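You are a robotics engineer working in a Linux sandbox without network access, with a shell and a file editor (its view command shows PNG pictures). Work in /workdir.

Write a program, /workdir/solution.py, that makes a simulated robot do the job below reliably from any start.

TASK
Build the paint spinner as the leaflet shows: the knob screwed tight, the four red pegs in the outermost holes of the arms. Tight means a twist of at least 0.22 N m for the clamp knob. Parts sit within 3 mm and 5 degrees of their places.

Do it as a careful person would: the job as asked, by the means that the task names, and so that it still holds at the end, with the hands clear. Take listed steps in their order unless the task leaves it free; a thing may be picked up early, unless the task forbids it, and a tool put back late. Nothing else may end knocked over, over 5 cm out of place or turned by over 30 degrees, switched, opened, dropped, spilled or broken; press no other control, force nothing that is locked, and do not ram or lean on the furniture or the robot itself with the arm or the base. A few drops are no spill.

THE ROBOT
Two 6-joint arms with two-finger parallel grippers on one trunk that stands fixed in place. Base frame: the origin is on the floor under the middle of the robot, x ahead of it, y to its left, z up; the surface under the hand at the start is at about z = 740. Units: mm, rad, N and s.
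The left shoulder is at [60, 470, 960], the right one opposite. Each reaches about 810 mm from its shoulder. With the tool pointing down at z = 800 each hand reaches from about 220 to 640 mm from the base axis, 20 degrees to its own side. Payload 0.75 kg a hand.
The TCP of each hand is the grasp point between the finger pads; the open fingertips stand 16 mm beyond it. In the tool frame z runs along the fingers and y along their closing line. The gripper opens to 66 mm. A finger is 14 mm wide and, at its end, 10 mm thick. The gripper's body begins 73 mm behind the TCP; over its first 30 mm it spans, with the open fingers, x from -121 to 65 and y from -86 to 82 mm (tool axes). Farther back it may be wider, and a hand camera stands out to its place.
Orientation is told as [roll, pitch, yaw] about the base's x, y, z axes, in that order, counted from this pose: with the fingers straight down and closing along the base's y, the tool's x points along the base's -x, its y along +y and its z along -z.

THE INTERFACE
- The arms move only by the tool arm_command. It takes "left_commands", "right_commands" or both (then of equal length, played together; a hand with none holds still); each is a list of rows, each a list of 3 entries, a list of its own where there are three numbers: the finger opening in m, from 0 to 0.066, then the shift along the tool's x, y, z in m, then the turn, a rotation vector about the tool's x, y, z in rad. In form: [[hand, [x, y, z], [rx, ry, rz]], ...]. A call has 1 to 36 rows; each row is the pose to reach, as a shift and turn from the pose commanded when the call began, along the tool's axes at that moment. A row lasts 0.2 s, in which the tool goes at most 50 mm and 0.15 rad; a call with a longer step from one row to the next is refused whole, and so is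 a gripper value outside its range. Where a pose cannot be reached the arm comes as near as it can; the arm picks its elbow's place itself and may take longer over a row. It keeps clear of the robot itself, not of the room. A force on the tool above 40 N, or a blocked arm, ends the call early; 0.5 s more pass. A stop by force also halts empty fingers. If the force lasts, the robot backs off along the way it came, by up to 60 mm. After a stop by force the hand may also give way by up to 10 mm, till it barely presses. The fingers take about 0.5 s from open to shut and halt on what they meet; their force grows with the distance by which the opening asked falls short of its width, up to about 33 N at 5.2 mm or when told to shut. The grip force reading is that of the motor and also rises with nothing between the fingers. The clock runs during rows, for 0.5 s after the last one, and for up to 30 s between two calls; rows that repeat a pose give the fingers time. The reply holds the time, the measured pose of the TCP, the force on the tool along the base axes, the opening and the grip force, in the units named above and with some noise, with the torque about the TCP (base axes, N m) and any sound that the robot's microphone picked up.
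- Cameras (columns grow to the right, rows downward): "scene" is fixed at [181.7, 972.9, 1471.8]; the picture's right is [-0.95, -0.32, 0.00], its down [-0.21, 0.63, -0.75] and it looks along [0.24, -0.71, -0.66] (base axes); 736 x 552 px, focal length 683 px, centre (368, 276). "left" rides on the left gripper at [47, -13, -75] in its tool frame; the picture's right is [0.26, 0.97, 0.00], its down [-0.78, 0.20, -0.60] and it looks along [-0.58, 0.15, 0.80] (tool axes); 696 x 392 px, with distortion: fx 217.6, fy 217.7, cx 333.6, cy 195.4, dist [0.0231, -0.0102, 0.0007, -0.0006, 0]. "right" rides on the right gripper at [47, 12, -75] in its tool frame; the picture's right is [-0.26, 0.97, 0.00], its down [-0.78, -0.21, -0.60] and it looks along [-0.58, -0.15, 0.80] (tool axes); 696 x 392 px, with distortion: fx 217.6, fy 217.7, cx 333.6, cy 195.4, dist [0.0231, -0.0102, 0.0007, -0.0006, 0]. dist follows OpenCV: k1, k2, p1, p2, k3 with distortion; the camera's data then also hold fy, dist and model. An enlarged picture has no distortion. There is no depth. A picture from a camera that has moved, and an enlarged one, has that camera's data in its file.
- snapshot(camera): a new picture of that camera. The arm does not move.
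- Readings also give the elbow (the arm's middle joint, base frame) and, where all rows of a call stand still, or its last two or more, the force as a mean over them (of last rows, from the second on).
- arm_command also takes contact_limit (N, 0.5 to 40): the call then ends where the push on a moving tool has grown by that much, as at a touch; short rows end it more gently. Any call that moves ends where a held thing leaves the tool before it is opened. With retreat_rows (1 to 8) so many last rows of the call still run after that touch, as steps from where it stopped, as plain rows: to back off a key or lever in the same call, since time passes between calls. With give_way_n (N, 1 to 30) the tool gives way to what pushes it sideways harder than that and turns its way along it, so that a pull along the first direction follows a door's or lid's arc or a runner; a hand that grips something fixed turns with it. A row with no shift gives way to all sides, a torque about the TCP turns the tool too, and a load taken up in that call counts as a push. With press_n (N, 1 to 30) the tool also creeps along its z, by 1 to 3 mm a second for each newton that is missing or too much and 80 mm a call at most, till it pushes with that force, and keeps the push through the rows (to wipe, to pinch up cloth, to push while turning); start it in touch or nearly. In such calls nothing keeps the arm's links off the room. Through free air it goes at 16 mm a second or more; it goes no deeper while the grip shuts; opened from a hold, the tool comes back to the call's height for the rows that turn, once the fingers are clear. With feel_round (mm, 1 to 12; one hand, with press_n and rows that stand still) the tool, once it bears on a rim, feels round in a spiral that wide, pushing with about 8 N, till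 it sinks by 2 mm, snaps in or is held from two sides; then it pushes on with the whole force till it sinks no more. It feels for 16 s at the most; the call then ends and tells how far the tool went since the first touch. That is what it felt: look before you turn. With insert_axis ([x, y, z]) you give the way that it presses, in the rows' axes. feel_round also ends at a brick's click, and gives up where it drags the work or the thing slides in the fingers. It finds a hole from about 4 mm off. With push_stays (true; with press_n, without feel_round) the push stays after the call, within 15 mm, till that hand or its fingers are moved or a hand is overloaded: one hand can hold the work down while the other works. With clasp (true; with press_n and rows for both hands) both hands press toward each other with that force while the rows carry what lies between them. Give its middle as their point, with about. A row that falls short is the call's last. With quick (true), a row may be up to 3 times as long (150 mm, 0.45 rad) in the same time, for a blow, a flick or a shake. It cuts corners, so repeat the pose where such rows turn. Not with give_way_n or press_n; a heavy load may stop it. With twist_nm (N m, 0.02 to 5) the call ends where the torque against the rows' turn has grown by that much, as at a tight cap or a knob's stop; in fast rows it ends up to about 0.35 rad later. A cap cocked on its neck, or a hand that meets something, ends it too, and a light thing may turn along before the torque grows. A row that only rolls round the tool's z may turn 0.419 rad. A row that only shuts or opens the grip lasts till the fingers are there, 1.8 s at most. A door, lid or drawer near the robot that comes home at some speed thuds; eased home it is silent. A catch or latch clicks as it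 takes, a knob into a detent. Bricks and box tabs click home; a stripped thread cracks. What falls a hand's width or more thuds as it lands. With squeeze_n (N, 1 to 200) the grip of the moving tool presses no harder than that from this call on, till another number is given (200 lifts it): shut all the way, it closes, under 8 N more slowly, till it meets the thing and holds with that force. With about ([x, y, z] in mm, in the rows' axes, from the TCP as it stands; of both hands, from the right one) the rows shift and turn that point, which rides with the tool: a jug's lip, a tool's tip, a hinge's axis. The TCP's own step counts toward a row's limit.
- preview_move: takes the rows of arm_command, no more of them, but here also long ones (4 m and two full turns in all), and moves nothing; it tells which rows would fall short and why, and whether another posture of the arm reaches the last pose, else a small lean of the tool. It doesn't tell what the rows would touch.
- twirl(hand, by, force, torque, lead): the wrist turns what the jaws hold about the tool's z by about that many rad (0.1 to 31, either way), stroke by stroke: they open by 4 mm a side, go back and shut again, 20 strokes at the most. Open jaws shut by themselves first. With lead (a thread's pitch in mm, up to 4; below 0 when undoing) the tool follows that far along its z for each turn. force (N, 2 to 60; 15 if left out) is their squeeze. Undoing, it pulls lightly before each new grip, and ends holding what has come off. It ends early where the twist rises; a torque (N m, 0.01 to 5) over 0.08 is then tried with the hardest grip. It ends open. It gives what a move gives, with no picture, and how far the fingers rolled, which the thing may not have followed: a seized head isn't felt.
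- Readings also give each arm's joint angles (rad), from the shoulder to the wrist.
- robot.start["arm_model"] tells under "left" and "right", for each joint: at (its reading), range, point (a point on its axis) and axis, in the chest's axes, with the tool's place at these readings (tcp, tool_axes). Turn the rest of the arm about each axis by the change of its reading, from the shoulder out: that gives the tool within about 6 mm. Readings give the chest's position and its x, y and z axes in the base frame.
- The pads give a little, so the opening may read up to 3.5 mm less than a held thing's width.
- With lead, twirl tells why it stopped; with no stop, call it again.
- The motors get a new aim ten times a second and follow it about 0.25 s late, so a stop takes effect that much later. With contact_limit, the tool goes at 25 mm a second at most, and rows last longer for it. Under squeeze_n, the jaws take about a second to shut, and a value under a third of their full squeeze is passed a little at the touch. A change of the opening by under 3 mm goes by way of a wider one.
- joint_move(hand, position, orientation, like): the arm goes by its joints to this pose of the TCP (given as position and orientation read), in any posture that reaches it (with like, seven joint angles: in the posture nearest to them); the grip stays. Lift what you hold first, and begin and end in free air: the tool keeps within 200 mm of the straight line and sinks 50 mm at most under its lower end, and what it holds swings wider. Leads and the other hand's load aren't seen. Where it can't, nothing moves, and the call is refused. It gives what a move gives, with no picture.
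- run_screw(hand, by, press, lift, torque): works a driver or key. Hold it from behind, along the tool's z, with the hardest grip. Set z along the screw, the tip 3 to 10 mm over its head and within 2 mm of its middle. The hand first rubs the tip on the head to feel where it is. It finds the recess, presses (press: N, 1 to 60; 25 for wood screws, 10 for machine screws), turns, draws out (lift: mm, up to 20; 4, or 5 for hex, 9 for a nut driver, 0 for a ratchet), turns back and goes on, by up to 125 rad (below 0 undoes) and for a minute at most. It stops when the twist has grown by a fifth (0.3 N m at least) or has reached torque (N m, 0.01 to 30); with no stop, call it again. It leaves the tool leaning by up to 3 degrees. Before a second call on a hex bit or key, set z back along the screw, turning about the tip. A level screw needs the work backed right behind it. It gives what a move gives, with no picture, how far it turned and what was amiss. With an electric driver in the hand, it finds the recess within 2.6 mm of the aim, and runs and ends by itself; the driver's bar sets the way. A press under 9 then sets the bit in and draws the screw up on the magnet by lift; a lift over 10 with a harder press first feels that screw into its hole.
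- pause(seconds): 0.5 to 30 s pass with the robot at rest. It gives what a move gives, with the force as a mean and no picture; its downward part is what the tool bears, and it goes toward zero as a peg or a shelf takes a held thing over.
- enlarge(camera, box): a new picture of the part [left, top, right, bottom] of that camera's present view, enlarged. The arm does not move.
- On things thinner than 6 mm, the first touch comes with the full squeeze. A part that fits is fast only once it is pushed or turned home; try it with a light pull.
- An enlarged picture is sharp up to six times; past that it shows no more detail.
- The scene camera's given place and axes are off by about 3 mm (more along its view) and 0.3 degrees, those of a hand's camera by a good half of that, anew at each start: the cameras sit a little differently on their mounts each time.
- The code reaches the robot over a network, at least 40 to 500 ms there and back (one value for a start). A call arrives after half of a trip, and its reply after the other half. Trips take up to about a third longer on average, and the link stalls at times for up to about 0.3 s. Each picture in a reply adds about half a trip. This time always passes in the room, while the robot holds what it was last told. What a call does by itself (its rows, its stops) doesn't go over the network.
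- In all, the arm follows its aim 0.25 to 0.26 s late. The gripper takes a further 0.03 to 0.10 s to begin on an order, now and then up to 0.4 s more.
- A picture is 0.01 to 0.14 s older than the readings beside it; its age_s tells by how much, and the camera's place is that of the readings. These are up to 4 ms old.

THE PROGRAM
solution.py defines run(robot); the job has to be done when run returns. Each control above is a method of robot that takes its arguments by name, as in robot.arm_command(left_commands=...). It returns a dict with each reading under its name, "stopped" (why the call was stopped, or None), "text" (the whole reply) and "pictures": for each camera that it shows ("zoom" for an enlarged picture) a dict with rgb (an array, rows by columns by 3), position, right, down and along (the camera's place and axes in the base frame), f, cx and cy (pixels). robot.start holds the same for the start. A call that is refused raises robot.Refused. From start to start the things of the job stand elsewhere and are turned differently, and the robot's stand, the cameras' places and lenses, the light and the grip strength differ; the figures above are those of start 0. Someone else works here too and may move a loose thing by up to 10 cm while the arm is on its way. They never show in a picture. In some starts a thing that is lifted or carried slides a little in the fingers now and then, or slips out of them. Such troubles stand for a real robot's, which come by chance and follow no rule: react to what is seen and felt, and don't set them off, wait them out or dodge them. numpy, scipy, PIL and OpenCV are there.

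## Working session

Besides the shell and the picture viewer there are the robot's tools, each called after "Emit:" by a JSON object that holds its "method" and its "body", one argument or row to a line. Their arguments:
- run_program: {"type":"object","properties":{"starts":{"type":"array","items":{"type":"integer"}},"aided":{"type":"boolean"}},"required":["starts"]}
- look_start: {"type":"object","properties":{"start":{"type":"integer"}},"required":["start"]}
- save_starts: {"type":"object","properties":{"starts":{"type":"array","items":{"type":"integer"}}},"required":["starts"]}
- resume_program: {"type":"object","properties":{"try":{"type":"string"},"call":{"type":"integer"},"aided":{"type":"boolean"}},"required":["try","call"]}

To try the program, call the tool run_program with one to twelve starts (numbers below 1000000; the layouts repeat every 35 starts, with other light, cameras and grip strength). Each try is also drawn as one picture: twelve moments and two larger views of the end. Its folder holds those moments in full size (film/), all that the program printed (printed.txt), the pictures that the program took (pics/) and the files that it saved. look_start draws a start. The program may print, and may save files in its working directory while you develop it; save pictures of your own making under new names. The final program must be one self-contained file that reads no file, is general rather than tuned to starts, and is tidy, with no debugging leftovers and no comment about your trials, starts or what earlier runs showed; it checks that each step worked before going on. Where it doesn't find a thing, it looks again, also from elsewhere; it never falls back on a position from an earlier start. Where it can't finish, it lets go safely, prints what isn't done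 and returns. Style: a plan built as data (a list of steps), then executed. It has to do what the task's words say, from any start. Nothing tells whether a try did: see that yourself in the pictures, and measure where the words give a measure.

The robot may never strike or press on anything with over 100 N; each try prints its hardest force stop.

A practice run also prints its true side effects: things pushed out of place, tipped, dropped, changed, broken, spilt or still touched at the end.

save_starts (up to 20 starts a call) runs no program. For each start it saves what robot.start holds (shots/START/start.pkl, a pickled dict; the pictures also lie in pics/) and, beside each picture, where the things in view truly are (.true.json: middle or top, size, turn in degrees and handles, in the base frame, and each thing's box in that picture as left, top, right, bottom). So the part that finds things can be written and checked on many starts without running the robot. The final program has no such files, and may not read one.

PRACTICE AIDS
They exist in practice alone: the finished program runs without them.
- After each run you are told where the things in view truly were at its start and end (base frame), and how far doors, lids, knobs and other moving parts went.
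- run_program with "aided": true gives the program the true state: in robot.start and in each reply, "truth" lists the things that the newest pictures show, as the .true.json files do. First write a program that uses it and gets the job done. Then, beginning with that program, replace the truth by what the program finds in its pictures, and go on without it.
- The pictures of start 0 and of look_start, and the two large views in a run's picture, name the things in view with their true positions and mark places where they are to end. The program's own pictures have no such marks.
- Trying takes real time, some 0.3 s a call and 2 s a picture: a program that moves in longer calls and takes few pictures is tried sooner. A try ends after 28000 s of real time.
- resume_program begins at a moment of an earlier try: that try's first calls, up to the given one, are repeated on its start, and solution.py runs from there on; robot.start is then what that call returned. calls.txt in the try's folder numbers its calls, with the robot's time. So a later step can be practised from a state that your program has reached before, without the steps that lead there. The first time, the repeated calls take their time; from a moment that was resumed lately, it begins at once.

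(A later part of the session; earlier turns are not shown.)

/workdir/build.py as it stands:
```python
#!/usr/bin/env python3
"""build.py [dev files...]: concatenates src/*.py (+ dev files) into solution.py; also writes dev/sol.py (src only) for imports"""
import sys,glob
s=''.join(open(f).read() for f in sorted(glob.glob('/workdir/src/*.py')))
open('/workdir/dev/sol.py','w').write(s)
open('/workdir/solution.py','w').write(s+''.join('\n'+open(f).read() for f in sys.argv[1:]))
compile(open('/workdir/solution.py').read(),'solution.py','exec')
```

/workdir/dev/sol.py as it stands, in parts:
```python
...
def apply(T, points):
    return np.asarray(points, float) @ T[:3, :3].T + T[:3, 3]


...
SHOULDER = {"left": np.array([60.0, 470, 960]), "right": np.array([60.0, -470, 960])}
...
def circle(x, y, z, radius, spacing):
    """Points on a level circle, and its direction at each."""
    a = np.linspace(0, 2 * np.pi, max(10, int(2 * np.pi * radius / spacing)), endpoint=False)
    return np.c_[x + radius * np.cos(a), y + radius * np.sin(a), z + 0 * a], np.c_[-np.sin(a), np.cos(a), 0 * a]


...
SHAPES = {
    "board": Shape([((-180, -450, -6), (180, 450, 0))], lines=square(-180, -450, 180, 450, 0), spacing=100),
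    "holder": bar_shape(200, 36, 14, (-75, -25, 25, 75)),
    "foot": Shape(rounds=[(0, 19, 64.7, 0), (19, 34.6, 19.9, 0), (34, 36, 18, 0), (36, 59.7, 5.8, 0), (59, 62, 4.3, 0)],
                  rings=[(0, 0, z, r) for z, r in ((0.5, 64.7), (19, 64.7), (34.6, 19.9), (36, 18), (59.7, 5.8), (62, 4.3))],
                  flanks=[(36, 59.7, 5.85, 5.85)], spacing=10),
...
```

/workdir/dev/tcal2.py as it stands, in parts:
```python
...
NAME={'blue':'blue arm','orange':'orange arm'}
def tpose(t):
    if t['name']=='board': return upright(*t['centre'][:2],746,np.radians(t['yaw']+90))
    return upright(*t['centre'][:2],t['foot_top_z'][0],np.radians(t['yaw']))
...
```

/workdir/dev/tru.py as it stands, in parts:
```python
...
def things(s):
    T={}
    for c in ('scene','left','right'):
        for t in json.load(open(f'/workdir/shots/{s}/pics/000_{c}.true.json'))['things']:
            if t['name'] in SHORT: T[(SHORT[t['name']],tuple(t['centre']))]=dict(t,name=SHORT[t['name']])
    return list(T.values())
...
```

```bash
cd /workdir && cat src/e_shapes.py src/f_parts.py src/g_fit.py src/h_calibration.py src/i_search.py
```

```text
# ---------------------------------------------------------------- shapes

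def slab_span(start, step, low, high):
    """The stretch of t in which start + t * step lies between low and high."""
    step = np.where(abs(step) < 1e-9, 1e-9, step)
    a, b = (low - start) / step, (high - start) / step
    return np.minimum(a, b), np.maximum(a, b)


def circle_span(start, step, radius):
    """The stretch of t in which start + t * step lies in a circle round the origin."""
    a, b = (step * step).sum(1) + 1e-12, (start * step).sum(1)
    root = np.sqrt(np.maximum(b * b - a * ((start * start).sum(1) - radius ** 2), 0))
    return (-b - root) / a, (-b + root) / a


def circle(x, y, z, radius, spacing):
    """Points on a level circle, and its direction at each."""
    a = np.linspace(0, 2 * np.pi, max(10, int(2 * np.pi * radius / spacing)), endpoint=False)
    return np.c_[x + radius * np.cos(a), y + radius * np.sin(a), z + 0 * a], np.c_[-np.sin(a), np.cos(a), 0 * a]


def segment(a, b, spacing):
    """Points on a line, and its direction at each."""
    a, b = np.array(a, float), np.array(b, float)
    count = max(1, int(norm(b - a) / spacing))
    return a + (np.arange(count)[:, None] + 0.5) / count * (b - a), np.tile(unit(b - a), (count, 1))


def steps(low, high, spacing):
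    return np.linspace(low, high, int(np.ceil((high - low) / spacing)) + 1)


class Shape:
    """A solid of boxes (low, high) and rounds (z0, z1, radius, bore) about its z, with the edges
    that pictures show of it: rings (x, y, z, radius), flanks of cones (z0, z1, r0, r1) and lines."""

    def __init__(self, boxes=(), rounds=(), rings=(), flanks=(), lines=(), spacing=5.0):
        self.boxes = [np.sort(np.array(box, float), axis=0) for box in boxes]
        self.rounds, self.rings, self.flanks, self.lines = rounds, rings, flanks, lines
        skin = [np.array(line, float) for line in lines]
        for low, high in self.boxes:
            grid = np.array(list(itertools.product(*(steps(a, b, spacing) for a, b in zip(low, high)))))
            skin.append(grid[(np.isclose(grid, low) | np.isclose(grid, high)).any(1)])
        for z0, z1, radius, _ in rounds:
            skin += [circle(0, 0, z, radius, spacing)[0] for z in steps(z0, z1, spacing)]
        self.skin = np.vstack(skin)
        self.size = np.linalg.norm(self.skin, axis=1).max()
        self.radius = np.linalg.norm(self.skin[:, :2], axis=1).max()

    def distance(self, points):
        """How far each point is from the solid; below zero inside it."""
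        radial = np.hypot(points[:, 0], points[:, 1])
        beyond = [np.maximum(low - points, points - high) for low, high in self.boxes]
        beyond += [np.c_[np.maximum(radial - radius, bore - radial if bore else -np.inf),
                         np.maximum(z0 - points[:, 2], points[:, 2] - z1)] for z0, z1, radius, bore in self.rounds]
        return np.min([np.linalg.norm(np.maximum(d, 0), axis=1) + np.minimum(d.max(1), 0) for d in beyond], axis=0)

    def hides(self, points, eye, margin):
        """Whether the solid, grown by margin, stands between each point and the eye."""
        step, hidden = eye - points, np.zeros(len(points), bool)
        for low, high in self.boxes:
            enter, leave = slab_span(points, step, low - margin, high + margin)
            hidden |= np.minimum(leave.min(1), 1) > np.maximum(enter.max(1), 0)
        for z0, z1, radius, bore in self.rounds:
            a, b = slab_span(points[:, 2], step[:, 2], z0 - margin, z1 + margin)
            c, d = circle_span(points[:, :2], step[:, :2], radius + margin)
            enter, leave = np.maximum(np.maximum(a, c), 0), np.minimum(np.minimum(b, d), 1)
            c, d = circle_span(points[:, :2], step[:, :2], max(bore - margin, 0) if bore else 0)
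            hidden |= (leave > enter) & ((enter < c) | (leave > d))
        return hidden

    def edges(self, eye, spacing):
        """Points on the edges that face the eye, and the edge's direction at each."""
        parts = [circle(*ring, spacing) for ring in self.rings] + [segment(a, b, spacing) for a, b in self.lines]
        for z0, z1, r0, r1 in self.flanks:
            graze = (r0 + (r1 - r0) * (eye[2] - z0) / (z1 - z0)) / max(norm(eye[:2]), 1e-6)
            for sign in (-1, 1) if abs(graze) < 0.95 else ():
                out = rot_z(heading(eye) + sign * np.arccos(graze))[:, 0]
                parts.append(segment(r0 * out + z0 * UP, r1 * out + z1 * UP, spacing))
        points, directions = (np.vstack(part) for part in zip(*parts))
        seen = ~self.hides(points, eye, -0.3)
        return points[seen], directions[seen]


@functools.lru_cache(maxsize=None)
def hand_shape(sign, opening):
    """The hand in its tool axes: rail, camera, motor, rear bracket, wrist, and the fingers in slices."""
    boxes = [((-35, -86, -103), (33, 86, -73)), ((22, -28 * sign, -97), (66, 4 * sign, -71)),
             ((-42, -32, -140), (25, 32, -73)), ((-121, -32, -140), (-40, 32, -96)), ((-40, -40, -235), (40, 40, -140))]
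    cuts = (16, 9, 1, -8, -18, -28, -38, -54, -73)
    for way, (end, root) in itertools.product((-1, 1), zip(cuts, cuts[1:])):
        x0, x1, _, outer = (np.interp(-max(root, -54), -FINGER[:, 0], FINGER[:, k]) for k in (1, 2, 3, 4))
        inner = np.interp(-end, -FINGER[:, 0], FINGER[:, 3])
        boxes.append(((x0, way * (opening / 2 + inner), root), (x1, way * (opening / 2 + outer + 2), end)))
    return Shape(boxes, spacing=12.0)


def gap(points, obstacles):
    """The least distance from the points to the bench and to the obstacles, pairs of shape and pose."""
    least = points[:, 2].min() - BOARD_Z
    for shape, T in obstacles:
        local = (points - T[:3, 3]) @ T[:3, :3]
        near = local[(local * local).sum(1) < (shape.size + 40) ** 2]
        if len(near):
            least = min(least, shape.distance(near).min())
    return least


# ---------------------------------------------------------------- the parts

def square(x0, y0, x1, y1, z):
    corners = [(x0, y0, z), (x1, y0, z), (x1, y1, z), (x0, y1, z)]
    return list(zip(corners, corners[1:] + corners[:1]))


def bar_shape(length, width, height, holes, notch_up=False):
    x, y = length / 2, width / 2
    rings = [(at, 0, height / 2 if notch_up and at == 0 else height, 4.27) for at in holes]
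    if notch_up:
        boxes = [((-x, -y, 0), (x, y, height / 2))] + [((s * 10.5, -y, 0), (s * x, y, height)) for s in (-1, 1)]
        top = square(-x, -y, -10.5, y, height) + square(10.5, -y, x, y, height)
    else:
        boxes, top = [((-x, -y, 0), (x, y, height))], square(-x, -y, x, y, height)
    return Shape(boxes, rings=rings, lines=top + square(-x, -y, x, y, 0))


LUGS = [(a * 14.1, b * 14.1) for a in (-1, 1) for b in (-1, 1)]
ARM_HOLES = (-92, -58, 0, 58, 92)
SHAPES = {
    "board": Shape([((-180, -450, -6), (180, 450, 0))], lines=square(-180, -450, 180, 450, 0), spacing=100),
    "holder": bar_shape(200, 36, 14, (-75, -25, 25, 75)),
    "foot": Shape(rounds=[(0, 19, 64.7, 0), (19, 34.6, 19.9, 0), (34, 36, 18, 0), (36, 59.7, 5.8, 0), (59, 62, 4.3, 0)],
                  rings=[(0, 0, z, r) for z, r in ((0.5, 64.7), (19, 64.7), (34.6, 19.9), (36, 18), (59.7, 5.8), (62, 4.3))],
                  flanks=[(36, 59.7, 5.85, 5.85)], spacing=10),
    "bowl": Shape(rounds=[(0, 3, 125, 21), (0, 84, 125, 122), (0, 12, 25, 21)], spacing=14,
                  rings=[(0, 0, 84, 125), (0, 0, 84, 122), (0, 0, 12, 21), (0, 0, 12, 25)]),
    "bearing": Shape(rounds=[(0, 9.6, 16, 6.15)],
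                     rings=[(0, 0, z, r) for z, r in ((10, 6.15), (9.6, 9.13), (9.6, 13.25), (10, 15.95), (0.4, 16))]),
    "hub": Shape([((x - 3.3, y - 3.3, 30), (x + 3.3, y + 3.3, 37)) for x, y in LUGS], [(0, 30, 24, 0), (30, 52, 4, 0)],
                 rings=[(0, 0, 0, 24), (0, 0, 30, 23.85), (0, 0, 53, 3.05)], flanks=[(0, 30, 24, 24), (30, 52, 4, 4)],
                 lines=[line for x, y in LUGS for half, z in ((3.3, 37), (2.6, 39))
                        for line in square(x - half, y - half, x + half, y + half, z)]),
    "blue arm": bar_shape(210, 20, 12, ARM_HOLES, notch_up=True),
    "orange arm": bar_shape(210, 20, 12, ARM_HOLES),
    "knob": Shape(rounds=[(1, 15.7, 16.8, 0), (0, 18, 14.9, 0)], flanks=[(1.2, 15.7, 16.9, 16.9)],
                  rings=[(0, 0, 1.2, 16.8), (0, 0, 15.7, 16.8), (0, 0, 18, 14.9)]),
    "peg": Shape(rounds=[(0, 11, 3.75, 0), (11, 32.7, 8, 0), (32, 36, 6, 0), (36, 40, 3.5, 0)],
                 rings=[(0, 0, 11, 8), (0, 0, 32.7, 8), (0, 0, 40, 3.45)],
                 flanks=[(1, 11, 3.75, 3.75), (11, 32.7, 8, 8), (32.7, 39.3, 8, 4.3)]),
}


@dataclasses.dataclass
class Kind:
    """How a thing is recognised: its colour, the height of its telling slice and the turn after
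    which it looks the same (0 if it is round)."""
    colour: tuple
    level: float
    period: float = 0.0


KINDS = {
    "board": Kind((0.12, 0.17, -0.04), -0.2, np.pi),
    "holder": Kind((0.16, 0.3, 0.18), 13.5, np.pi),
    "foot": Kind((-0.02, -0.03, -0.55), 18.5),
    "bowl": Kind((0, 0.03, 0.3), 83.5),
    "bearing": Kind((0.6, 0.17, -0.3), 9.5),
    "hub": Kind((0, 0.01, 0.3), 29.5, np.pi / 2),
    "blue arm": Kind((-0.43, -0.5, -0.3), 11.5, np.pi),
    "orange arm": Kind((0.63, 0.8, -0.3), 11.5, np.pi),
    "knob": Kind((0, 0, -0.88), 15),
    "peg": Kind((1.17, 0.04, -0.72), 25),
}


# ---------------------------------------------------------------- fitting a shape to pictures

def outline(view, shape, T, others, spacing=4.0):
    """The edge points of a shape that a view can show (its own axes), their pixels and their normals there."""
    scale = view.scale(T[:3, 3])
    points, along = shape.edges(apply(inv(T), view.eye), max(0.6, spacing / scale))
    places = apply(T, points)
    seen = view.shows(places, max(2.0, 0.7 * scale))
    for other, at in others:
        seen &= ~other.hides(apply(inv(at), places), apply(inv(at), view.eye), 0.5)
    pixels = view.project(places[seen])
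    step = view.project(places[seen] + 0.1 * along[seen] @ T[:3, :3].T) - pixels
    return points[seen], pixels, step[:, ::-1] * (1, -1) / (np.linalg.norm(step, axis=1, keepdims=True) + 1e-9)


def shrunk(view, factor):
    """The picture, smoothed and made smaller by a whole factor."""
    image = view.rgb[:view.size[1] // factor * factor, :view.size[0] // factor * factor].astype(np.float32)
    return cv2.GaussianBlur(cv2.resize(image, None, fx=1 / factor, fy=1 / factor, interpolation=cv2.INTER_AREA), (0, 0), 0.7)


def sweep(views, shape, T, reach, turn, others):
    """The pose, shifted level by up to reach and turned by up to turn, whose edges fit the pictures best."""
    scales = [view.scale(T[:3, 3]) for view in views]
    pitch = max(1.0, 1.3 / max(scales), reach / 22)
    shifts = np.array(list(itertools.product(steps(-reach, reach, pitch), repeat=2)))
    factors = [max(1, int(scale * pitch / 1.5)) for scale in scales]
    grains = [cv2.GaussianBlur(grain(shrunk(v, k)), (0, 0), 1.0) for v, k in zip(views, factors)]
    best = (-np.inf, T)
    for yaw in steps(-turn, turn, 1.5 * pitch / shape.radius):
        turned, score, count = T @ pose(rot_z(yaw)), np.zeros(len(shifts)), 0
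        for view, factor, field in zip(views, factors, grains):
            points, pixels, normals = outline(view, shape, turned, others, 3.0 * factor)
            if len(points):
                moves = np.array([view.project(apply(turned, points) + d) - pixels for d in np.eye(3)[:2]])
                found = sample(field, (pixels + np.tensordot(shifts, moves, 1) + 0.5) / factor - 0.5)
                score += found[..., 0] @ (normals[:, 0] ** 2 - normals[:, 1] ** 2) + found[..., 1] @ (2 * normals.prod(1))
                count += len(points)
        score = score / (count + 10) - 0.02 * (shifts ** 2).sum(1) / reach ** 2
        if score.max() > best[0]:
            best = (score.max(), shifted(turned, np.r_[shifts[score.argmax()], 0]))
    return best[1]


def edge_offsets(image, pixels, normals, window):
    """How far along each normal the likeliest edge lies, and whether there is one."""
    along = np.arange(-window - 1, window + 1.01, 0.5)
    lines = pixels[:, None] + along[None, :, None] * normals[:, None]
    profile = sum(sample(image, lines + k * normals[:, None, ::-1] * (1, -1)) for k in (-1, 0, 1)) / 3
    slope = np.linalg.norm(profile[:, 2:] - profile[:, :-2], axis=2)
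    before, here, after = slope[:, :-2], slope[:, 1:-1], slope[:, 2:]
    merit = (here >= before) * (here > after) * (here > 3.5) * np.minimum(here, 25) ** 0.7
    merit = merit * np.exp(-0.5 * (along[2:-2] / (0.6 * window)) ** 2)
    pick = np.arange(len(pixels)), merit.argmax(1)
    bend = np.minimum(before[pick] - 2 * here[pick] + after[pick], -1e-6)
    return along[2:-2][pick[1]] + 0.25 * (before[pick] - after[pick]) / bend, merit.max(1) > 0


def fit(views, shape, guess, spread, others=(), reach=0.0, turn=0.0, pivot=(0, 0, 0)):
    """Fits a shape's edges to the views; gives its pose and the share of the edges that were found.

    spread tells how far the guess may be off, along and about its axes through pivot.  All views but
    the last may be shifted a little as a whole, as a camera's place is not known exactly.
    """
    about = pose(p=pivot)
    T = sweep(views, shape, guess, reach, turn, others) if reach else guess
    start = guess @ pose(rot_z(rotvec(inv(guess) @ T)[2]))
    scales = [view.scale(T[:3, 3]) for view in views]
    play = [0.3 * scale + 0.002 * view.focal[0] for view, scale in zip(views[:-1], scales)] + [0.01]
    stiffness = 1 / np.r_[spread, np.repeat(play, 2)] ** 2
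    slips, support = np.zeros((len(views), 2)), 0.0
    for window in (2.5, 1.8, 1.2, 0.8, 0.6, 0.6):
        off = inv(start @ about) @ T @ about
        H, g = np.diag(stiffness), -stiffness * np.r_[off[:3, 3], rotvec(off), slips.ravel()]
        near = []
        for k, (view, scale) in enumerate(zip(views, scales)):
            factor = max(1, int(window * scale / 4))
            points, pixels, normals = outline(view, shape, T, others)
            if len(points) < 6:
                continue
            width = max(window * scale / factor, 1.2 + window / 2)
            miss, found = edge_offsets(shrunk(view, factor), (pixels + slips[k] + 0.5) / factor - 0.5, normals, width)
            miss = miss * factor
            J = np.zeros((len(points), len(g)))
            for j, x in enumerate(0.01 * np.eye(6)):
                J[:, j] = ((view.project(apply(nudged(T @ about, x) @ inv(about), points)) - pixels) * normals).sum(1) / 0.01
            J[:, 6 + 2 * k:8 + 2 * k] = normals
            weight = found / (1 + (miss / (0.4 * width * factor)) ** 2) / max(0.4, 0.15 * scale) ** 2 * min(1, 40 / len(points))
            H, g = H + J.T @ (weight[:, None] * J), g + J.T @ (weight * miss)
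            near.append(found & (abs(miss) < max(0.8, 0.35 * scale)))
        if sum(map(len, near)) < 15:
            return guess, 0.0
        x = np.linalg.solve(H, g)
        T, slips, support = nudged(T @ about, x) @ inv(about), slips + x[6:].reshape(-1, 2), np.concatenate(near).mean()
    return T, support


# ---------------------------------------------------------------- calibration

# Planes on which pictures are flattened for matching: corner, two axes and size.
PLANES = [(np.array([150.0, -850, BOARD_Z]), np.array([1.0, 0, 0]), np.array([0, 1.0, 0]), (620, 1700)),
          (np.array([610.0, -260, 690]), np.array([0.59, 0, 0.81]), np.array([0, 1.0, 0]), (430, 860))]


def features(view, plane):
    """A view's features: rays (camera axes), places on the plane, descriptors, and which are on bare board."""
    corner, a, b, size = plane
    grid = corner + np.arange(size[0])[None, :, None] * a + np.arange(size[1])[:, None, None] * b
    sight = grid - view.eye
    distance = np.linalg.norm(sight, axis=2)
    usable = view.shows(grid, 7) & (distance < 620) & (abs(sight @ np.cross(a, b)) > 0.35 * distance)
    x, y, w, h = cv2.boundingRect(usable.astype(np.uint8))
    if min(w, h) < 40:
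        return None
    window = np.s_[y:y + h, x:x + w]
    colour = cv2.remap(view.rgb, view.project(grid[window]).astype(np.float32), None, cv2.INTER_CUBIC)
    flat = cv2.cvtColor(colour, cv2.COLOR_RGB2GRAY)
    sift = cv2.SIFT_create(contrastThreshold=0.012, edgeThreshold=7, enable_precise_upscale=True)
    found = {k.pt: k for k in sift.detect(flat, usable[window].astype(np.uint8)) if 3 < k.size < 22}
    keys = sorted(found.values(), key=lambda k: -k.response)[:900]
    if len(keys) < 8:
        return None
    for key in keys:
        key.angle = 0
    keys, descriptors = sift.compute(flat, keys)
    places = np.array([corner + (k.pt[0] + x) * a + (k.pt[1] + y) * b for k in keys])
    rays = (places - view.eye) @ view.T[:3, :3]
    descriptors = np.sqrt(descriptors / descriptors.sum(1, keepdims=True))
    bare = cv2.blur(1.0 * (likeness(colour, view.brightness, KINDS["board"].colour) > 0.4), (25, 25)) > 0.8
    on_board = np.array([bare[int(k.pt[1]), int(k.pt[0])] and k.size < 10 and a[2] == 0 for k in keys])
    return rays / np.linalg.norm(rays, axis=1, keepdims=True), places, descriptors, on_board


def ray_gap(eye_a, ray_a, eye_b, ray_b):
    """By what angle two rays miss each other, and where they come nearest."""
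    base = eye_b - eye_a
    normal_a, normal_b = np.cross(base, ray_a), np.cross(base, ray_b)
    gap = (normal_a * ray_b).sum(-1) / np.sqrt((normal_a ** 2 + normal_b ** 2).sum(-1) + 1e-9)
    cos = (ray_a * ray_b).sum(-1)
    reach = ((base * ray_a).sum(-1) - cos * (base * ray_b).sum(-1)) / (1 - cos ** 2 + 1e-9)
    return gap, eye_a + reach[..., None] * ray_a


def matches(views, tolerance):
    """Pairs of rays to the same feature: two view numbers, two rays and 'on the board' a row."""
    rows = []
    for plane in PLANES:
        found = [(k, f) for k, f in enumerate(features(view, plane) for view in views) if f]
        for (i, (rays_i, at_i, desc_i, flat_i)), (j, (rays_j, at_j, desc_j, _)) in itertools.combinations(found, 2):
            unlike = np.sqrt(np.maximum(2 - 2 * desc_i @ desc_j.T, 0))
            unlike[np.linalg.norm(at_i[:, None] - at_j, axis=2) > 150] = 0.75
            best = unlike.argmin(1)
            first, second = np.partition(unlike, 1, axis=1)[:, :2].T
            good = (first < 0.8 * second) & (first < 0.5) & (unlike.argmin(0)[best] == np.arange(len(best)))
            a, b = rays_i[good], rays_j[best[good]]
            gap, _ = ray_gap(views[i].eye, a @ views[i].T[:3, :3].T, views[j].eye, b @ views[j].T[:3, :3].T)
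            if (abs(gap) < tolerance).sum() >= 4:
                rows.append(np.c_[np.tile([i, j], (len(a), 1)), a, b, flat_i[good]][abs(gap) < tolerance])
    return np.vstack(rows) if rows else np.zeros((0, 9))


def mount_by_fingers(views):
    """Where a hand's camera sits, from the edges of the open fingers in its views."""
    (z, x0, x1, inner, outer), (root, r0, r1, root_inner, root_outer) = FINGER[:2]
    corners = [(r0, root_inner, root), (x0, inner, z), (x1, inner, z), (x1, outer, z), (r1, root_outer, root)]
    fingers = [[(x, way * (WIDE_OPEN / 2 + y), z) for x, y, z in corners] for way in (-1, 1)]
    shape = Shape(lines=[line for finger in fingers for line in zip(finger, finger[1:])])
    view = copy.copy(views[0])
    view.rgb, view.room = np.median([v.rgb for v in views], axis=0), np.full_like(view.room, 9)
    T, support = fit([view], shape, view.tool, (2, 2, 2.5, 0.002, 0.002, 0.002), reach=4)
    return inv(T) @ view.T if support > 0.6 else view.arm.given_mount


def calibrate(arms, views):
    """Fits joint offsets, flex and camera mounts so that matched rays meet; tells whether they do."""
    mounts = [mount_by_fingers([view for view in views if view.arm is arm]) for arm in arms]
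    pairs = matches(views, 0.15)
    if len(pairs) < 200:
        return False
    i, j = pairs[:, 0].astype(int), pairs[:, 1].astype(int)
    pair = i * len(views) + j
    flat = pairs[:, 8] > 0
    weight = np.r_[np.minimum(1, np.sqrt(25 / np.bincount(pair)[pair])), np.ones(flat.sum())]
    spread = np.r_[np.tile([0.02, 0.012, 0.012, 0.05, 0.04, 0.04, 0.3, 0.25, 0.6, 0.003, 0.003, 0.003,
                            0.02, 0.02, 0.03, 0.03], 2), np.tile([0.25] * 3 + [0.0008] * 3, len(views))]

    def rays(x):
        x = x * spread
        for arm, mount, own in zip(arms, mounts, x[:32].reshape(2, 16)):
            arm.offsets, arm.mount = own[:6], nudged(pose(p=PAD), own[6:12]) @ pose(p=-PAD) @ mount
            arm.flex = np.r_[0, own[12:], 0]
        T = np.array([nudged(view.arm.pose_at(view.q), own) @ view.arm.mount
                      for view, own in zip(views, x[32:].reshape(-1, 6))])
        return (T[i, :3, 3], np.einsum("nab,nb->na", T[i, :3, :3], pairs[:, 2:5]),
                T[j, :3, 3], np.einsum("nab,nb->na", T[j, :3, :3], pairs[:, 5:8]))

    def misses(x):
        eye_a, ray_a, eye_b, ray_b = rays(x)
        spot = eye_a[flat] + ray_a[flat] * (BOARD_Z - eye_a[flat, 2:]) / np.minimum(ray_a[flat, 2:], -0.1)
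        sight, across = spot - eye_b[flat], np.cross(ray_b[flat], np.cross(ray_b[flat], (eye_a - eye_b)[flat]))
        off_board = (sight * across).sum(1) / (np.linalg.norm(sight, axis=1) * np.linalg.norm(across, axis=1) + 1e-9)
        return np.r_[ray_gap(eye_a, ray_a, eye_b, ray_b)[0], off_board / 1.7] / 0.0015

    x = np.zeros(len(spread))
    for scale in (30, 15, 8, 4, 2.5, 1.5, 1.5, 1.2, 1.2, 1.2):
        miss = misses(x)
        J = np.array([misses(x + step) - miss for step in 1e-3 * np.eye(len(x))]).T / 1e-3
        w = weight ** 2 / (1 + (miss / scale) ** 2) / max(1, scale / 2) ** 2
        x = x - np.linalg.solve(J.T @ (w[:, None] * J) + np.eye(len(x)), J.T @ (w * miss) + x)
    agree = abs(misses(x)) < 2
    for view in views:
        view.place()
    return agree.sum() > 150 and agree.mean() > 0.4


# ---------------------------------------------------------------- finding things

CELL = 1.5
BENCH = (215, -520, 760, 800)


def top_view(views, area, z, colour):
    """The views merged on a level grid: its points, their likeness to a colour, and the grain."""
    xs, ys = np.arange(area[0], area[2], CELL), np.arange(area[1], area[3], CELL)
    grid = np.dstack(np.broadcast_arrays(xs[:, None], ys, z))
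    total = np.zeros(grid.shape[:2] + (4,), np.float32)
    for view in views:
        window = np.s_[:, slice(*np.searchsorted(ys, view.eye[1] + np.array([-450, 450])))]
        if grid[window].shape[1] > 3:
            distance = np.linalg.norm(grid[window] - view.eye, axis=2)
            weight = view.shows(grid[window], 3) * (distance < 550) * (300 / distance) ** 3
            flat = sample(view.rgb, view.project(grid[window])).astype(np.float32)
            layers = np.dstack([likeness(flat, view.brightness, colour), grain(flat), np.ones_like(weight)])
            total[window] += weight[..., None] * layers
    merged = total[..., :3] / (total[..., 3:] + 0.05)
    return grid, merged[..., 0], cv2.GaussianBlur(merged[..., 1:], (0, 0), 0.8)


def candidates(views, name, area, count, floor=BOARD_Z):
    """The likeliest poses of a thing that stands on a floor, by its colour and its outline from above."""
    shape, kind = SHAPES[name], KINDS[name]
    grid, alike, field = top_view(views, area, floor + kind.level, kind.colour)
    span = CELL * np.arange(-int(shape.radius / CELL) - 6, int(shape.radius / CELL) + 7)
    cut = np.stack(np.broadcast_arrays(span[:, None], span, kind.level), -1).reshape(-1, 3)
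    yaws = np.arange(0, kind.period, 0.085) if kind.period > 2 and name != "board" else [0.0]
    scores = []
    for yaw in yaws:
        distance = shape.distance(np.c_[(cut @ rot_z(yaw))[:, :2], cut[:, 2]]).reshape(len(span), -1)
        body, around = 1.0 * (distance < 0), 1.0 * (abs(distance - 5) < 3)
        edge = grain(cv2.GaussianBlur(100 * body.astype(np.float32), (0, 0), 0.6)[..., None].repeat(3, 2), 30)
        kernels = [body / body.sum() - around / around.sum(), *np.moveaxis(edge / np.linalg.norm(edge, axis=2).sum(), 2, 0)]
        scores.append(sum(cv2.filter2D(np.ascontiguousarray(layer), -1, kernel, borderType=cv2.BORDER_CONSTANT)
                          for layer, kernel in zip((alike, field[..., 0], field[..., 1]), kernels)))
    best, found = np.max(scores, axis=0), []
    for _ in range(count):
        cell = np.unravel_index(best.argmax(), best.shape)
        found.append((best[cell], upright(*grid[cell][:2], floor, yaws[np.argmax([s[cell] for s in scores])])))
        best[np.linalg.norm(grid - grid[cell], axis=2) < min(2 * shape.radius, 50)] = -1
    return found
```

```bash
cd /workdir && for f in rec exp_survey exp_lib exp_p5 tru tcal tcal2 tcol tdet tfit mont calls film zooms; do echo "#### $f"; cat dev/$f.py; done
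```

```text
#### rec


# ---- dev recorder; REPLAY=(folder, n) repeats the first n replies of that try (use with resume_program call=n)
import pickle as _pk, traceback as _tb, time as _time, os as _os
REPLAY=None
class Recorder:
    def __init__(s,robot):
        s.r=robot;s.Refused=robot.Refused;s.old=[];s.warned=False;s.start=robot.start
        if REPLAY:
            s.old=_pk.load(open(f'/workdir/runs/{REPLAY[0]}/log.pkl','rb'))[:REPLAY[1]+1];s.start=s.old[0][2]
        s.log=[('start',{},s.start)];s.n=0;s.truth=s.start.get('truth')
    def __getattr__(s,name):
        def call(**kw):
            if s.n+1<len(s.old):
                n,k,r=s.old[s.n+1]
                if (n!=name or sorted(k)!=sorted(kw)) and not s.warned: s.warned=True;print('REPLAY MISMATCH at',s.n+1,n,name)
                if s.n+2==len(s.old): print('======== live from',s.n+2)
                for key in kw:
                    if key.endswith('_commands') and key in k: kw[key][:]=k[key]
                kw=k
            else: r=getattr(s.r,name)(**kw)
            s.n+=1;s.log.append((name,kw,r))
            if r.get('truth'): s.truth=r['truth']
            return r
        return call
    def save(s): _pk.dump(s.log,open('log.pkl','wb'))
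#### exp_survey
SURVEY={'left':[(300,560,1000,0,.15),(420,520,1000,0,.5),(400,250,980,-.2,.5),(280,250,1000,.5,.1),(300,60,960,-.9,.1),(430,90,960,-.5,.45),(400,200,940,-1.7,0)],
'right':[(290,-350,1000,0,.15),(430,-330,1000,-.2,.5),(480,-250,950,-1.0,.1),(290,-170,1000,-.3,.15),(430,-90,960,.4,.5),(300,-60,960,.9,.1),(420,-220,940,1.7,0)]}
def run(robot):
    robot=Recorder(robot)
    try:
        A={h:Arm(robot,h) for h in('left','right')}
        for a in A.values(): a.move(tool_pose((260,a.sign*520,1030)))
        robot.snapshot(camera='scene')
        for h,a in A.items():
            for k,(x,y,z,yaw,lean) in enumerate(SURVEY[h]):
                a.move(tool_pose((x,y,z),yaw,lean));robot.snapshot(camera=h)
                if k in(3,4): robot.enlarge(camera=h,box=[235,100,435,213])
            a.move(tool_pose((260,a.sign*520,1030)))
    finally: robot.save()
#### exp_lib
np.set_printoptions(precision=1,suppress=True,linewidth=200)
SHIFT={'left':np.array([-2.6,-2.5,0]),'right':np.array([-4.5,-2.9,0])}
def setup(robot,run=None,n=0):
    A={}
    now=robot.start
    if run: robot.log=_pk.load(open(f'/workdir/runs/{run}/log.pkl','rb'))[:n+1];robot.start=robot.log[0][2]
    for h in('left','right'):
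        a=Arm(robot,h);a.offsets,a.flex,a.mount,_=[np.array(x) for x in CAL[h]];A[h]=a
        for nm,k,r in robot.log[1:]:
            if h+'_position' in r: a.read(r)
            if h+'_commands' in k:
                w=k[h+'_commands'][-1];a.command=a.command@pose(rot(w[2]),1000*np.array(w[1]));a.opening=w[0]*1000
                if r['stopped']: a.take_up()
            if nm=='joint_move' and k['hand']==h: a.command=read_pose({h+'_position':k['position'],h+'_orientation':k['orientation']},h)
            if nm=='twirl' and k['hand']==h: a.take_up();a.opening=a.width
        if run and h+'_position' in now: a.read(now)
    return A
def say(a): print('    >',[l for l in a.reply['text'].split('\n') if not l.startswith(('left','right','chest','time'))],'F',a.force,'M',a.reply[a.side+'_moment'],'w',a.width)
def zoom(a,p,size):
    cam=a.T@a.mount;l=apply(inv(cam),p);u=l[:2]/l[2]*217.6+[333.6,195.4];h=min(190,max(33,size/l[2]*217.6));w=h*1.775
    u=np.clip(u,[w,h],[696-w,392-h]);return a.robot.enlarge(camera=a.side,box=[int(u[0]-w),int(u[1]-h),int(u[0]+w),int(u[1]+h)])
def find(r,name,near):
    c=[t for t in r['truth'] if name in t['name']]
    if not c: print('no truth',name);return None
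    t=min(c,key=lambda t:norm(np.array(t['centre'][:2])-near[:2]));return t
def show(t): return (t['name'],t['centre'],t['yaw'],t['tilt'],t['foot_top_z']) if t else None
def tell(a,*names):
    r=a.robot.snapshot(camera='scene');print('   TRUTH',[show(t) for t in r['truth'] if any(n in t['name'] for n in names)])
def gpose(p,yaw,lean=0,x=2.5,tip=0.):
    T=tool_pose(p,yaw,lean);return T@pose(p=(-x,0,-16+tip))
def pick(a,G,op,size=30,zup=900,look=True):
    p=apply(G,(2.5,0,16));a.move(shifted(G,UP*(zup-G[2,3])));a.fingers(op)
    a.move(shifted(G,UP*45))
    if look: zoom(a,p+UP*10,size)
    a.settle(shifted(G,UP*12),tries=2);a.settle(G);print('pick err',a.T[:3,3]-G[:3,3],'w',a.fingers(0));a.move(shifted(G,UP*20),6);a.move(shifted(G,UP*(zup-G[2,3])),15);say(a)
def servo(a,name,G,xy,size=30,n=3,yaw=None):
    for k in range(n):
        a.settle(G);t=find(zoom(a,apply(a.T,(2.5,0,16)),size),name,xy);e=np.array(xy[:2])-t['centre'][:2];print('  servo',show(t),'e',e,'tool',a.T[:3,3]-G[:3,3])
        dy=0 if yaw is None else wrap(np.radians(yaw-t['yaw']),np.pi)
        if norm(e)>15 or a.stopped: raise Trouble('off')
        if norm(e)<.6 and abs(dy)<.02: return a.T,t
        c=np.array(t['centre']);G=shifted(pose(rot_z(dy),c)@pose(p=-c)@a.T,np.r_[e,G[2,3]-a.T[2,3]])
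    a.settle(G);return G,t
def descend(a,G,depth,over=4,step=3):
    for d in np.r_[np.arange(step,depth,step),depth,depth+over]:
        a.move(shifted(G,-UP*d),3,free=a.force[2]<4);print('   d %.1f'%d,a.T[:3,3]-G[:3,3]+UP*d,a.force,a.stopped or '',[l for l in a.reply['text'].split('\n') if 'sound' in l or 'hear' in l])
        if a.stopped or a.T[2,3]-G[2,3]+d>7: break
def leave(a,op,name,size=35):
    p=apply(a.T,(2.5,0,16));a.move(a.T,3,free=False);a.fingers(op);say(a);G=a.T;a.move(shifted(G,UP*50),10);print('  left',show(find(zoom(a,p,size),name,p)));a.move(shifted(G,UP*(920-G[2,3])))
#### exp_p5
def run(robot):
    robot=Recorder(robot)
    try:
        A=setup(robot,'019_start22',377);L,R=A['left'],A['right'];S=SHIFT['left'];SR=SHIFT['right'];C=np.array([418,198.5,0])
        tell(L,'knob','hub');az=np.radians(-112);way=-1
        B=tool_pose(C+SR+84*rot_z(az)[:,0]+UP*816,az+np.pi,.67)@pose(rot_z(way*np.pi/2))@pose(p=(-2.5,-way*33,-16))
        R.fingers(66);R.move(shifted(B,UP*90+150*rot_z(az)[:,0]));R.move(shifted(B,UP*90+30*rot_z(az)[:,0]));say(R);R.settle(shifted(B,UP*40),tries=2);R.settle(B,1.0,3,5);print(R.T[:3,3]-B[:3,3]);R.relax();say(R);print(R.T[:3,3]-B[:3,3])
        robot.snapshot(camera='right');tell(L,'knob','hub')
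        def roll(by,dz=0,step=.25,**o):
            n=int(np.ceil(abs(by)/step));q=L.q[5];L.send([[L.opening/1000,[0,0,dz/1000*k/n],[0,0,by*k/n]] for k in range(1,n+1)],**o);return L.q[5]-q
        def kn():
            r=robot.snapshot(camera='scene');return [(t['centre'][2],t['yaw'],t['foot_top_z']) for t in r['truth'] if 'knob' in t['name'] or 'hub' in t['name']]
        G=L.T;G[2,3]=852
        tot=roll(1.2-L.q[5]);L.move(shifted(L.T,UP*1),3);L.fingers(44);L.settle(G,tries=4);L.relax();print(L.T[:3,3]-G[:3,3])
        for k in range(24):
            roll(-1.2-L.q[5],step=.4);L.fingers(0,squeeze_n=15);m=L.reply['left_moment'][2]
            d=roll(1.2-L.q[5],twist_nm=.2);tot+=d
            print(k,'rolled %.2f tot %.1f'%(d,tot),L.T[:3,3]-G[:3,3],L.force,'M',m,L.reply['left_moment'][2],L.reply['left_grasp_force'],L.reply['right_position'],L.reply['time_s'],(L.stopped or '')[:20],kn() if k%3==0 or L.stopped else '')
            L.fingers(44);R.read(L.reply)
            if abs(R.T[2,3]-B[2,3])>2: R.aim([inverse('right',shifted(R.command,UP*.5*(B[2,3]-R.T[2,3])))]*2);print('   brake',R.T[:3,3]-B[:3,3])
            if d<2 and tot>20: break
        L.settle(G,tries=3)
        for tw in(.2,.3,.4):
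            L.fingers(44);L.settle(G,tries=2);L.relax();L.fingers(0,squeeze_n=200);m=L.reply['left_moment'][2]
            d=roll(1,step=.03,twist_nm=tw);print('tw',tw,'rolled',d,m,L.reply['left_moment'][2],L.stopped,L.reply['right_contact_force'],L.reply['right_position'],kn())
        for k in range(6):
            d=roll(.03,step=.03);L.read(robot.pause(seconds=.5));print('  step',d,L.reply['left_moment'],L.reply['right_contact_force'],L.reply['right_position'],[l for l in L.reply['text'].split('\n') if not l.startswith(('left','right','chest','time'))])
        roll(-.1,step=.05);print(kn())
        L.fingers(50);L.move(shifted(L.T,UP*60),10);R.move(shifted(B,UP*60),8);R.move(shifted(B,UP*90+150*rot_z(az)[:,0]));R.move(tool_pose((300,-400,1000)));tell(L,'knob','hub','bowl','blue','orange');zoom(L,C+UP*840,50)
    finally: robot.save()
#### tru
import json,numpy as np
SHORT={'spinner foot':'foot','splash bowl':'bowl','ball bearing':'bearing','spinner hub':'hub','blue spinner arm':'blue','orange spinner arm':'orange','carrier peg':'peg','clamp knob':'knob','spinner board':'board','peg holder':'holder','spinner leaflet':'leaflet'}
def things(s):
    T={}
    for c in ('scene','left','right'):
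        for t in json.load(open(f'/workdir/shots/{s}/pics/000_{c}.true.json'))['things']:
            if t['name'] in SHORT: T[(SHORT[t['name']],tuple(t['centre']))]=dict(t,name=SHORT[t['name']])
    return list(T.values())
if __name__=='__main__':
  for s in (0,1,2,4,6,14,17,22):
    T=things(s);f=[t for t in T if t['name']=='foot'][0]['centre']
    print(s,' '.join('%s(%d,%d|%d,%d|%d)'%(t['name'],*t['centre'][:2],np.hypot(t['centre'][0]-60,t['centre'][1]-470),np.hypot(t['centre'][0]-60,t['centre'][1]+470),np.hypot(t['centre'][0]-f[0],t['centre'][1]-f[1]))+('y%d'%t['yaw'] if t['name'] in('blue','orange') else '') for t in T if t['name']!='leaflet'))
#### tcal
import sys;sys.path.insert(0,'dev')
from sol import *
import pickle,time
np.set_printoptions(precision=2,suppress=True,linewidth=200)
class R:pass
def load(path):
    L=pickle.load(open(path,'rb'));r=R();r.start=L[0][2];A={h:Arm(r,h) for h in('left','right')};V=[View(r.start['pictures'][h],A[h]) for h in A];Z=[]
    for n,kw,rep in L[1:]:
        if n=='arm_command':
            for a in A.values(): a.read(rep)
        if n=='snapshot' and kw['camera']!='scene': V.append(View(rep['pictures'][kw['camera']],A[kw['camera']]))
        if n=='enlarge' and kw['camera']!='scene': Z.append(View(rep['pictures']['zoom'],A[kw['camera']]))
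    return A,V,Z
OFF={0:[[-.08,-.09,.21,0,-.87,2.28],[-1.27,-.68,.76,4.26,-1.12,-1.91]],4:[[2.07,-.19,-.17,-5.88,.89,-.38],[.15,.58,-.23,-.43,-.89,3.9]],6:[[-.42,-.04,-.31,1.12,.73,-.46],[-.26,-.05,-.08,.23,.45,2.37]]}
if __name__=='__main__':
  for s in (0,4,6):
    A,V,Z=load(f'runs/010_start{s}/log.pkl');t=time.time();M=matches(V,.15);print(len(M),time.time()-t)
    for a,o in zip(A.values(),OFF[s]): a.offsets=np.radians(o)
    for v in V:v.place()
    T=np.array([v.T for v in V]);i,j=M[:,0].astype(int),M[:,1].astype(int)
    g,P=ray_gap(T[i,:3,3],np.einsum('nab,nb->na',T[i,:3,:3],M[:,2:5]),T[j,:3,3],np.einsum('nab,nb->na',T[j,:3,:3],M[:,5:8]))
    ok=abs(g)<.01;print(ok.mean(),np.median(abs(g)));C=np.zeros((len(V),len(V)),int);np.add.at(C,(i[ok],j[ok]),1)
    print((C+C.T).sum(0),np.histogram(P[ok,2],[0,700,730,737,743,749,755,765,800,1100,3000])[0])
    if s==0:
        im=[]
        for v in V[2:4]+V[9:11]:
            x=v.rgb[...,::-1].copy();c,_=cv2.findContours(v.fingers,cv2.RETR_LIST,cv2.CHAIN_APPROX_NONE);cv2.drawContours(x,c,-1,(0,255,0));im.append(x)
        cv2.imwrite('tmp/a.png',np.vstack([np.hstack(im[:2]),np.hstack(im[2:])]))
#### tcal2
import sys;sys.path.insert(0,'dev')
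from tcal import *
from tru import things
import sol,os
NAME={'blue':'blue arm','orange':'orange arm'}
def tpose(t):
    if t['name']=='board': return upright(*t['centre'][:2],746,np.radians(t['yaw']+90))
    return upright(*t['centre'][:2],t['foot_top_z'][0],np.radians(t['yaw']))
def check(s,V):
    for h in('left','right'):
        o=[]
        for t in things(s):
            if t['name'] in('board','leaflet','hub','knob','foot') or t['tilt']>0: continue
            T0=tpose(t);vs=[v for v in V if v.arm.side==h and norm(v.eye-T0[:3,3])<400 and v.shows(T0[:3,3][None],8)[0]]
            if len(vs)<2: continue
            T,q=fit(vs,SHAPES[NAME.get(t['name'],t['name'])],T0,(9,9,9,.002,.002,.02),reach=7)
            if q>.6: o.append(T[:3,3]-T0[:3,3])
        print('   ',h,len(o),'mean',np.mean(o,0),'sd',np.std(o,0))
if __name__=='__main__':
  for s in map(int,sys.argv[1:]):
    A,V,Z=load(f'runs/010_start{s}/log.pkl')
    f=f'tmp/match{s}.pkl'
    if not os.path.exists(f): pickle.dump(matches(V,.15),open(f,'wb'))
    real=sol.matches;sol.matches=lambda *a:pickle.load(open(f,'rb'))
    M=[mount_by_fingers([v for v in V if v.arm is a]) for a in A.values()]
    t=time.time();ok=calibrate(list(A.values()),V);print(s,ok,'%.1f s'%(time.time()-t));sol.matches=real
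    for a,m in zip(A.values(),M): print('   ',np.degrees(a.offsets),m[:3,3]-a.given_mount[:3,3],a.mount[:3,3]-a.given_mount[:3,3],np.degrees(a.flex[1:5]))
    check(s,V)
    pickle.dump({h:(a.offsets,a.flex,a.mount) for h,a in A.items()},open(f'tmp/calib{s}.pkl','wb'))
#### tcol
import sys;sys.path.insert(0,'dev')
from tcal import *
from tru import things
from tcal2 import tpose,NAME
def loadcal(s):
    A,V,Z=load(f'runs/010_start{s}/log.pkl');c=pickle.load(open(f'tmp/calib{s}.pkl','rb'))
    for h,a in A.items(): a.offsets,a.flex,a.mount=c[h]
    for v in V+Z:v.place()
    return A,V,Z
if __name__=='__main__':
  rng=np.random.default_rng(0);ring=lambda r,z:circle(0,0,z,r,1e3)[0]
  PT={'board':np.c_[rng.uniform(-160,160,100),rng.uniform(-400,400,100),np.zeros(100)],'blue':[(x,0,12) for x in(-75,-40,-30,30,40,75)],'peg':[(0,0,22),(0,0,26),(0,0,32)],'knob':ring(8,18),'foot':ring(45,20),'holder':[(x,0,14) for x in(-50,0,50)],'hub':ring(11,30),'bowl':ring(123.5,84),'bearing':ring(11.2,10)}
  PT['orange']=PT['blue'];C={}
  for s in (0,1,2,4,6,14,17,22):
    A,V,Z=loadcal(s)
    for t in things(s):
        if t['name'] not in PT: continue
        T=tpose(t);vs=[v for v in V if norm(v.eye-T[:3,3])<420 and v.shows(T[:3,3][None],8)[0]]
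        if t['name']!='board' and vs: T,q=fit(vs,SHAPES[NAME.get(t['name'],t['name'])],T,(9,9,4,.05,.05,.02),reach=7)
        for v in vs:
            W=apply(T,PT[t['name']]);W=W[v.shows(W,4)]
            if len(W):
                c=np.log(sample(v.rgb,v.project(W)[None])[0]+8.);m=np.log(np.median(v.rgb[v.room>3][::7].mean(1))+8)
                C.setdefault(t['name'],[]).append(np.median(np.c_[c[:,0]-c[:,1],c[:,1]-c[:,2],c.mean(1)-m],0))
  for k,c in C.items(): print(k,len(c),*np.percentile(c,[3,15,50,85,97],axis=0).T)
#### tdet
import sys;sys.path.insert(0,'dev')
from tcol import *
for s in map(int,sys.argv[1:]):
    A,V,Z=loadcal(s);TT=things(s);print('start',s)
    for n in KINDS:
        t0=time.time();C=candidates(V,n,BENCH,6 if n=='peg' else 3);t1=time.time();tr=[t for t in TT if NAME.get(t['name'],t['name'])==n];o=[]
        for sc,T in C:
            vs=sorted([v for v in V if v.shows(apply(T,[(0,0,KINDS[n].level)]),5)[0]],key=lambda v:-norm(v.eye-T[:3,3]))[-4:]
            q=fit(vs,SHAPES[n],T,(5,5,4,.1,.1,.1),reach=5,turn=.8 if n=='hub' else .06 if KINDS[n].period else 0)[1] if vs else 0
            d=min([norm(T[:2,3]-t['centre'][:2]) for t in tr] or [-1]);o.append(('*' if 0<=d<12 else '')+'%.2f/%.2f'%(sc,q))
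        print('   %-10s'%n,*o,'n',len(tr),'%.1f+%.1fs'%(t1-t0,time.time()-t1))
#### tfit
import sys;sys.path.insert(0,'dev')
from sol import *
import pickle,time
from cal22 import CAL
np.set_printoptions(precision=2,suppress=True,linewidth=200)
class R:pass
def views(run,idx):
    L=pickle.load(open(f'/workdir/runs/{run}/log.pkl','rb'));r=R();r.start=pickle.load(open('/workdir/runs/011_start22/log.pkl','rb'))[0][2];A={h:Arm(r,h) for h in('left','right')};V={}
    for h,a in A.items(): a.offsets,a.flex,a.mount,_=[np.array(x) for x in CAL[h]]
    for i,(n,kw,rep) in enumerate(L):
        if 'left_position' in rep:
            for a in A.values(): a.read(rep)
        if i in idx: V[i]=View(list(rep['pictures'].values())[0],A[kw['camera']]);V[i].truth=rep['truth']
    return V
def truth(v,name):
    p=apply(v.tool,(0,0,16));t=min([t for t in v.truth if name in t['name'] and 'holder' not in t['name']],key=lambda t:norm(np.array(t['centre'])-p))
    S={'left':np.array([-2.6,-2.5,0]),'right':np.array([-4.5,-2.9,0])}[v.arm.side]
    return shifted(upright(*t['centre'][:2],t['foot_top_z'][0],np.radians(t['yaw'])),S)
def draw(v,items,size=(696,392),box=None):
    im=v.rgb[...,::-1].copy()
    for sh,T,others in items:
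        for u in outline(v,sh,T,others,6)[1]: cv2.circle(im,(int(round(u[0]*8)),int(round(u[1]*8))),8,(0,255,0),-1,cv2.LINE_AA,3)
    if box: im=im[box[1]:box[3],box[0]:box[2]]
    return cv2.resize(im,size,interpolation=cv2.INTER_AREA) if size else im
def sheet(ims,n=3):
    while len(ims)%n: ims.append(ims[0]*0)
    cv2.imwrite('/workdir/tmp/a.png',np.vstack([np.hstack(ims[i:i+n]) for i in range(0,len(ims),n)]))
CASES=[(5,'peg'),(22,'peg'),(39,'foot'),(76,'bearing'),(126,'hub'),(143,'hub'),(163,'hub'),(212,'blue arm'),(229,'blue arm'),(286,'knob'),(366,'knob'),(71,'bowl')]
if __name__=='__main__':
    V=views('019_start22',[c[0] for c in CASES]);ims=[]
    for i,n in CASES:
        v=V[i];T0=truth(v,n.split()[0]);t=time.time();T,s=fit([v],SHAPES[n],shifted(T0,(3,-4,0)),(6,6,3,.05,.05,.2),reach=10,turn=.8 if n=='hub' else .1 if 'arm' in n else 0)
        D=inv(T0)@T;print(i,n,'sup %.2f'%s,T[:3,3]-T0[:3,3],np.degrees(rotvec(D)),'%.2fs'%(time.time()-t))
        c=int(np.clip(v.project(apply(T,(0,0,15)))[0],196,500));ims.append(draw(v,[(SHAPES[n],T,())],None,(c-196,0,c+196,392)))
    sheet(ims,4)
#### mont
import pickle,sys,cv2,numpy as np
L=pickle.load(open(f'/workdir/runs/{sys.argv[1]}/log.pkl','rb'));ims=[]
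for i in map(int,sys.argv[2:]):
    p=list(L[i][2]['pictures'].values())[0];im=cv2.resize(p['rgb'][...,::-1],(520,293),interpolation=cv2.INTER_AREA).copy();cv2.putText(im,str(i),(4,16),0,.55,(0,255,255),2);ims.append(im)
while len(ims)%3: ims.append(ims[0]*0)
cv2.imwrite('/workdir/tmp/a.png',np.vstack([np.hstack(ims[i:i+3]) for i in range(0,len(ims),3)]))
#### calls
import pickle,sys
L=pickle.load(open(f'/workdir/runs/{sys.argv[1]}/log.pkl','rb'));a=int(sys.argv[2]) if len(sys.argv)>2 else 0;b=int(sys.argv[3]) if len(sys.argv)>3 else len(L)
for i,(n,k,r) in list(enumerate(L))[max(a,1):b]:
    h='left' if 'left_commands' in k or k.get('hand')=='left' else 'right'
    print(i,n[:4],(h[0],r[h+'_position'],r[h+'_opening'],r[h+'_contact_force'],r['stopped'] or '') if h+'_position' in r else k.get('camera'))
#### film
import cv2,numpy as np,glob,sys
f=sorted(glob.glob(f'/workdir/runs/{sys.argv[1]}/film/*.png'))[int(sys.argv[2]):int(sys.argv[3])];print([x.split('/')[-1] for x in f])
b=[int(x) for x in sys.argv[4:8]] or [80,20,560,380]
ims=[cv2.resize(cv2.imread(x)[b[1]:b[3],b[0]:b[2]],(440,330)) for x in f]
while len(ims)%3: ims.append(ims[0]*0)
cv2.imwrite('/workdir/tmp/a.png',np.vstack([np.hstack(ims[i:i+3]) for i in range(0,len(ims),3)]))
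#### zooms
import pickle,sys
for run in sys.argv[1:]:
    L=pickle.load(open(f'/workdir/runs/{run}/log.pkl','rb'));last=None;out=[]
    for i,(n,k,r) in enumerate(L):
        if n=='arm_command': last=r
        if n=='enlarge' and k['camera']!='scene' and last:
            h=k['camera'];out.append('%d:%s%s w%d'%(i,h[0],[int(x) for x in last[h+'_position']],last[h+'_opening']))
    print(run,len(L),' '.join(out).replace(', ',','))
```

View /workdir/start0/pics/000_scene.png

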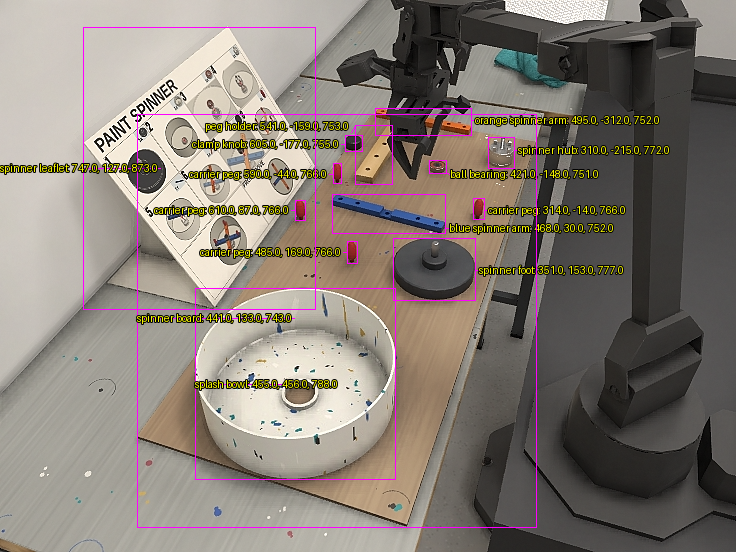

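```bash
cd /workdir && cat > dev/lay.py <<'E'
import sys;sys.path.insert(0,'dev')
from sol import *
from tru import things
from tcal2 import tpose,NAME
COL={'board':(110,140,170),'holder':(136,192,235),'foot':(82,82,82),'bowl':(208,228,243),'bearing':(60,90,160),'hub':(230,230,230),'blue arm':(163,102,64),'orange arm':(45,116,238),'knob':(30,30,30),'peg':(36,41,200)}
K=.27
def px(p): p=np.atleast_2d(p);return np.c_[(820-p[:,1])*K,(780-p[:,0])*K]
def drawlay(items,title,extra=()):
    im=np.full((int(600*K),int(1380*K),3),170,np.uint8)
    for n,T in sorted(items,key=lambda t:list(COL).index(t[0])):
        cv2.fillConvexPoly(im,cv2.convexHull((px(apply(T,SHAPES[n].skin))*8).astype(np.int32)),COL[n],cv2.LINE_AA,3)
    for s in SHOULDER.values(): cv2.circle(im,tuple(int(x) for x in px(s)[0]),int(575*K),(0,120,0),1,cv2.LINE_AA)
    for a,b,c in extra: cv2.arrowedLine(im,tuple(int(x) for x in px(a)[0]),tuple(int(x) for x in px(b)[0]),c,1,cv2.LINE_AA,0,.08)
    cv2.putText(im,title,(2,14),0,.45,(0,0,0),1,cv2.LINE_AA);im[-1]=0;im[:,-1]=0
    return im
def items(s): return [(NAME.get(t['name'],t['name']),tpose(t)) for t in things(s) if t['name']!='leaflet']
def sheet(ims,n=4):
    while len(ims)%n: ims.append(ims[0]*0)
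    cv2.imwrite('tmp/a.png',np.vstack([np.hstack(ims[i:i+n]) for i in range(0,len(ims),n)]))
if __name__=='__main__':
    sheet([drawlay(items(s),'%d (%d)'%(s,len(items(s)))) for s in range(24)])
E
python3 build.py && python3 dev/lay.py
```

```text
(no output)
```

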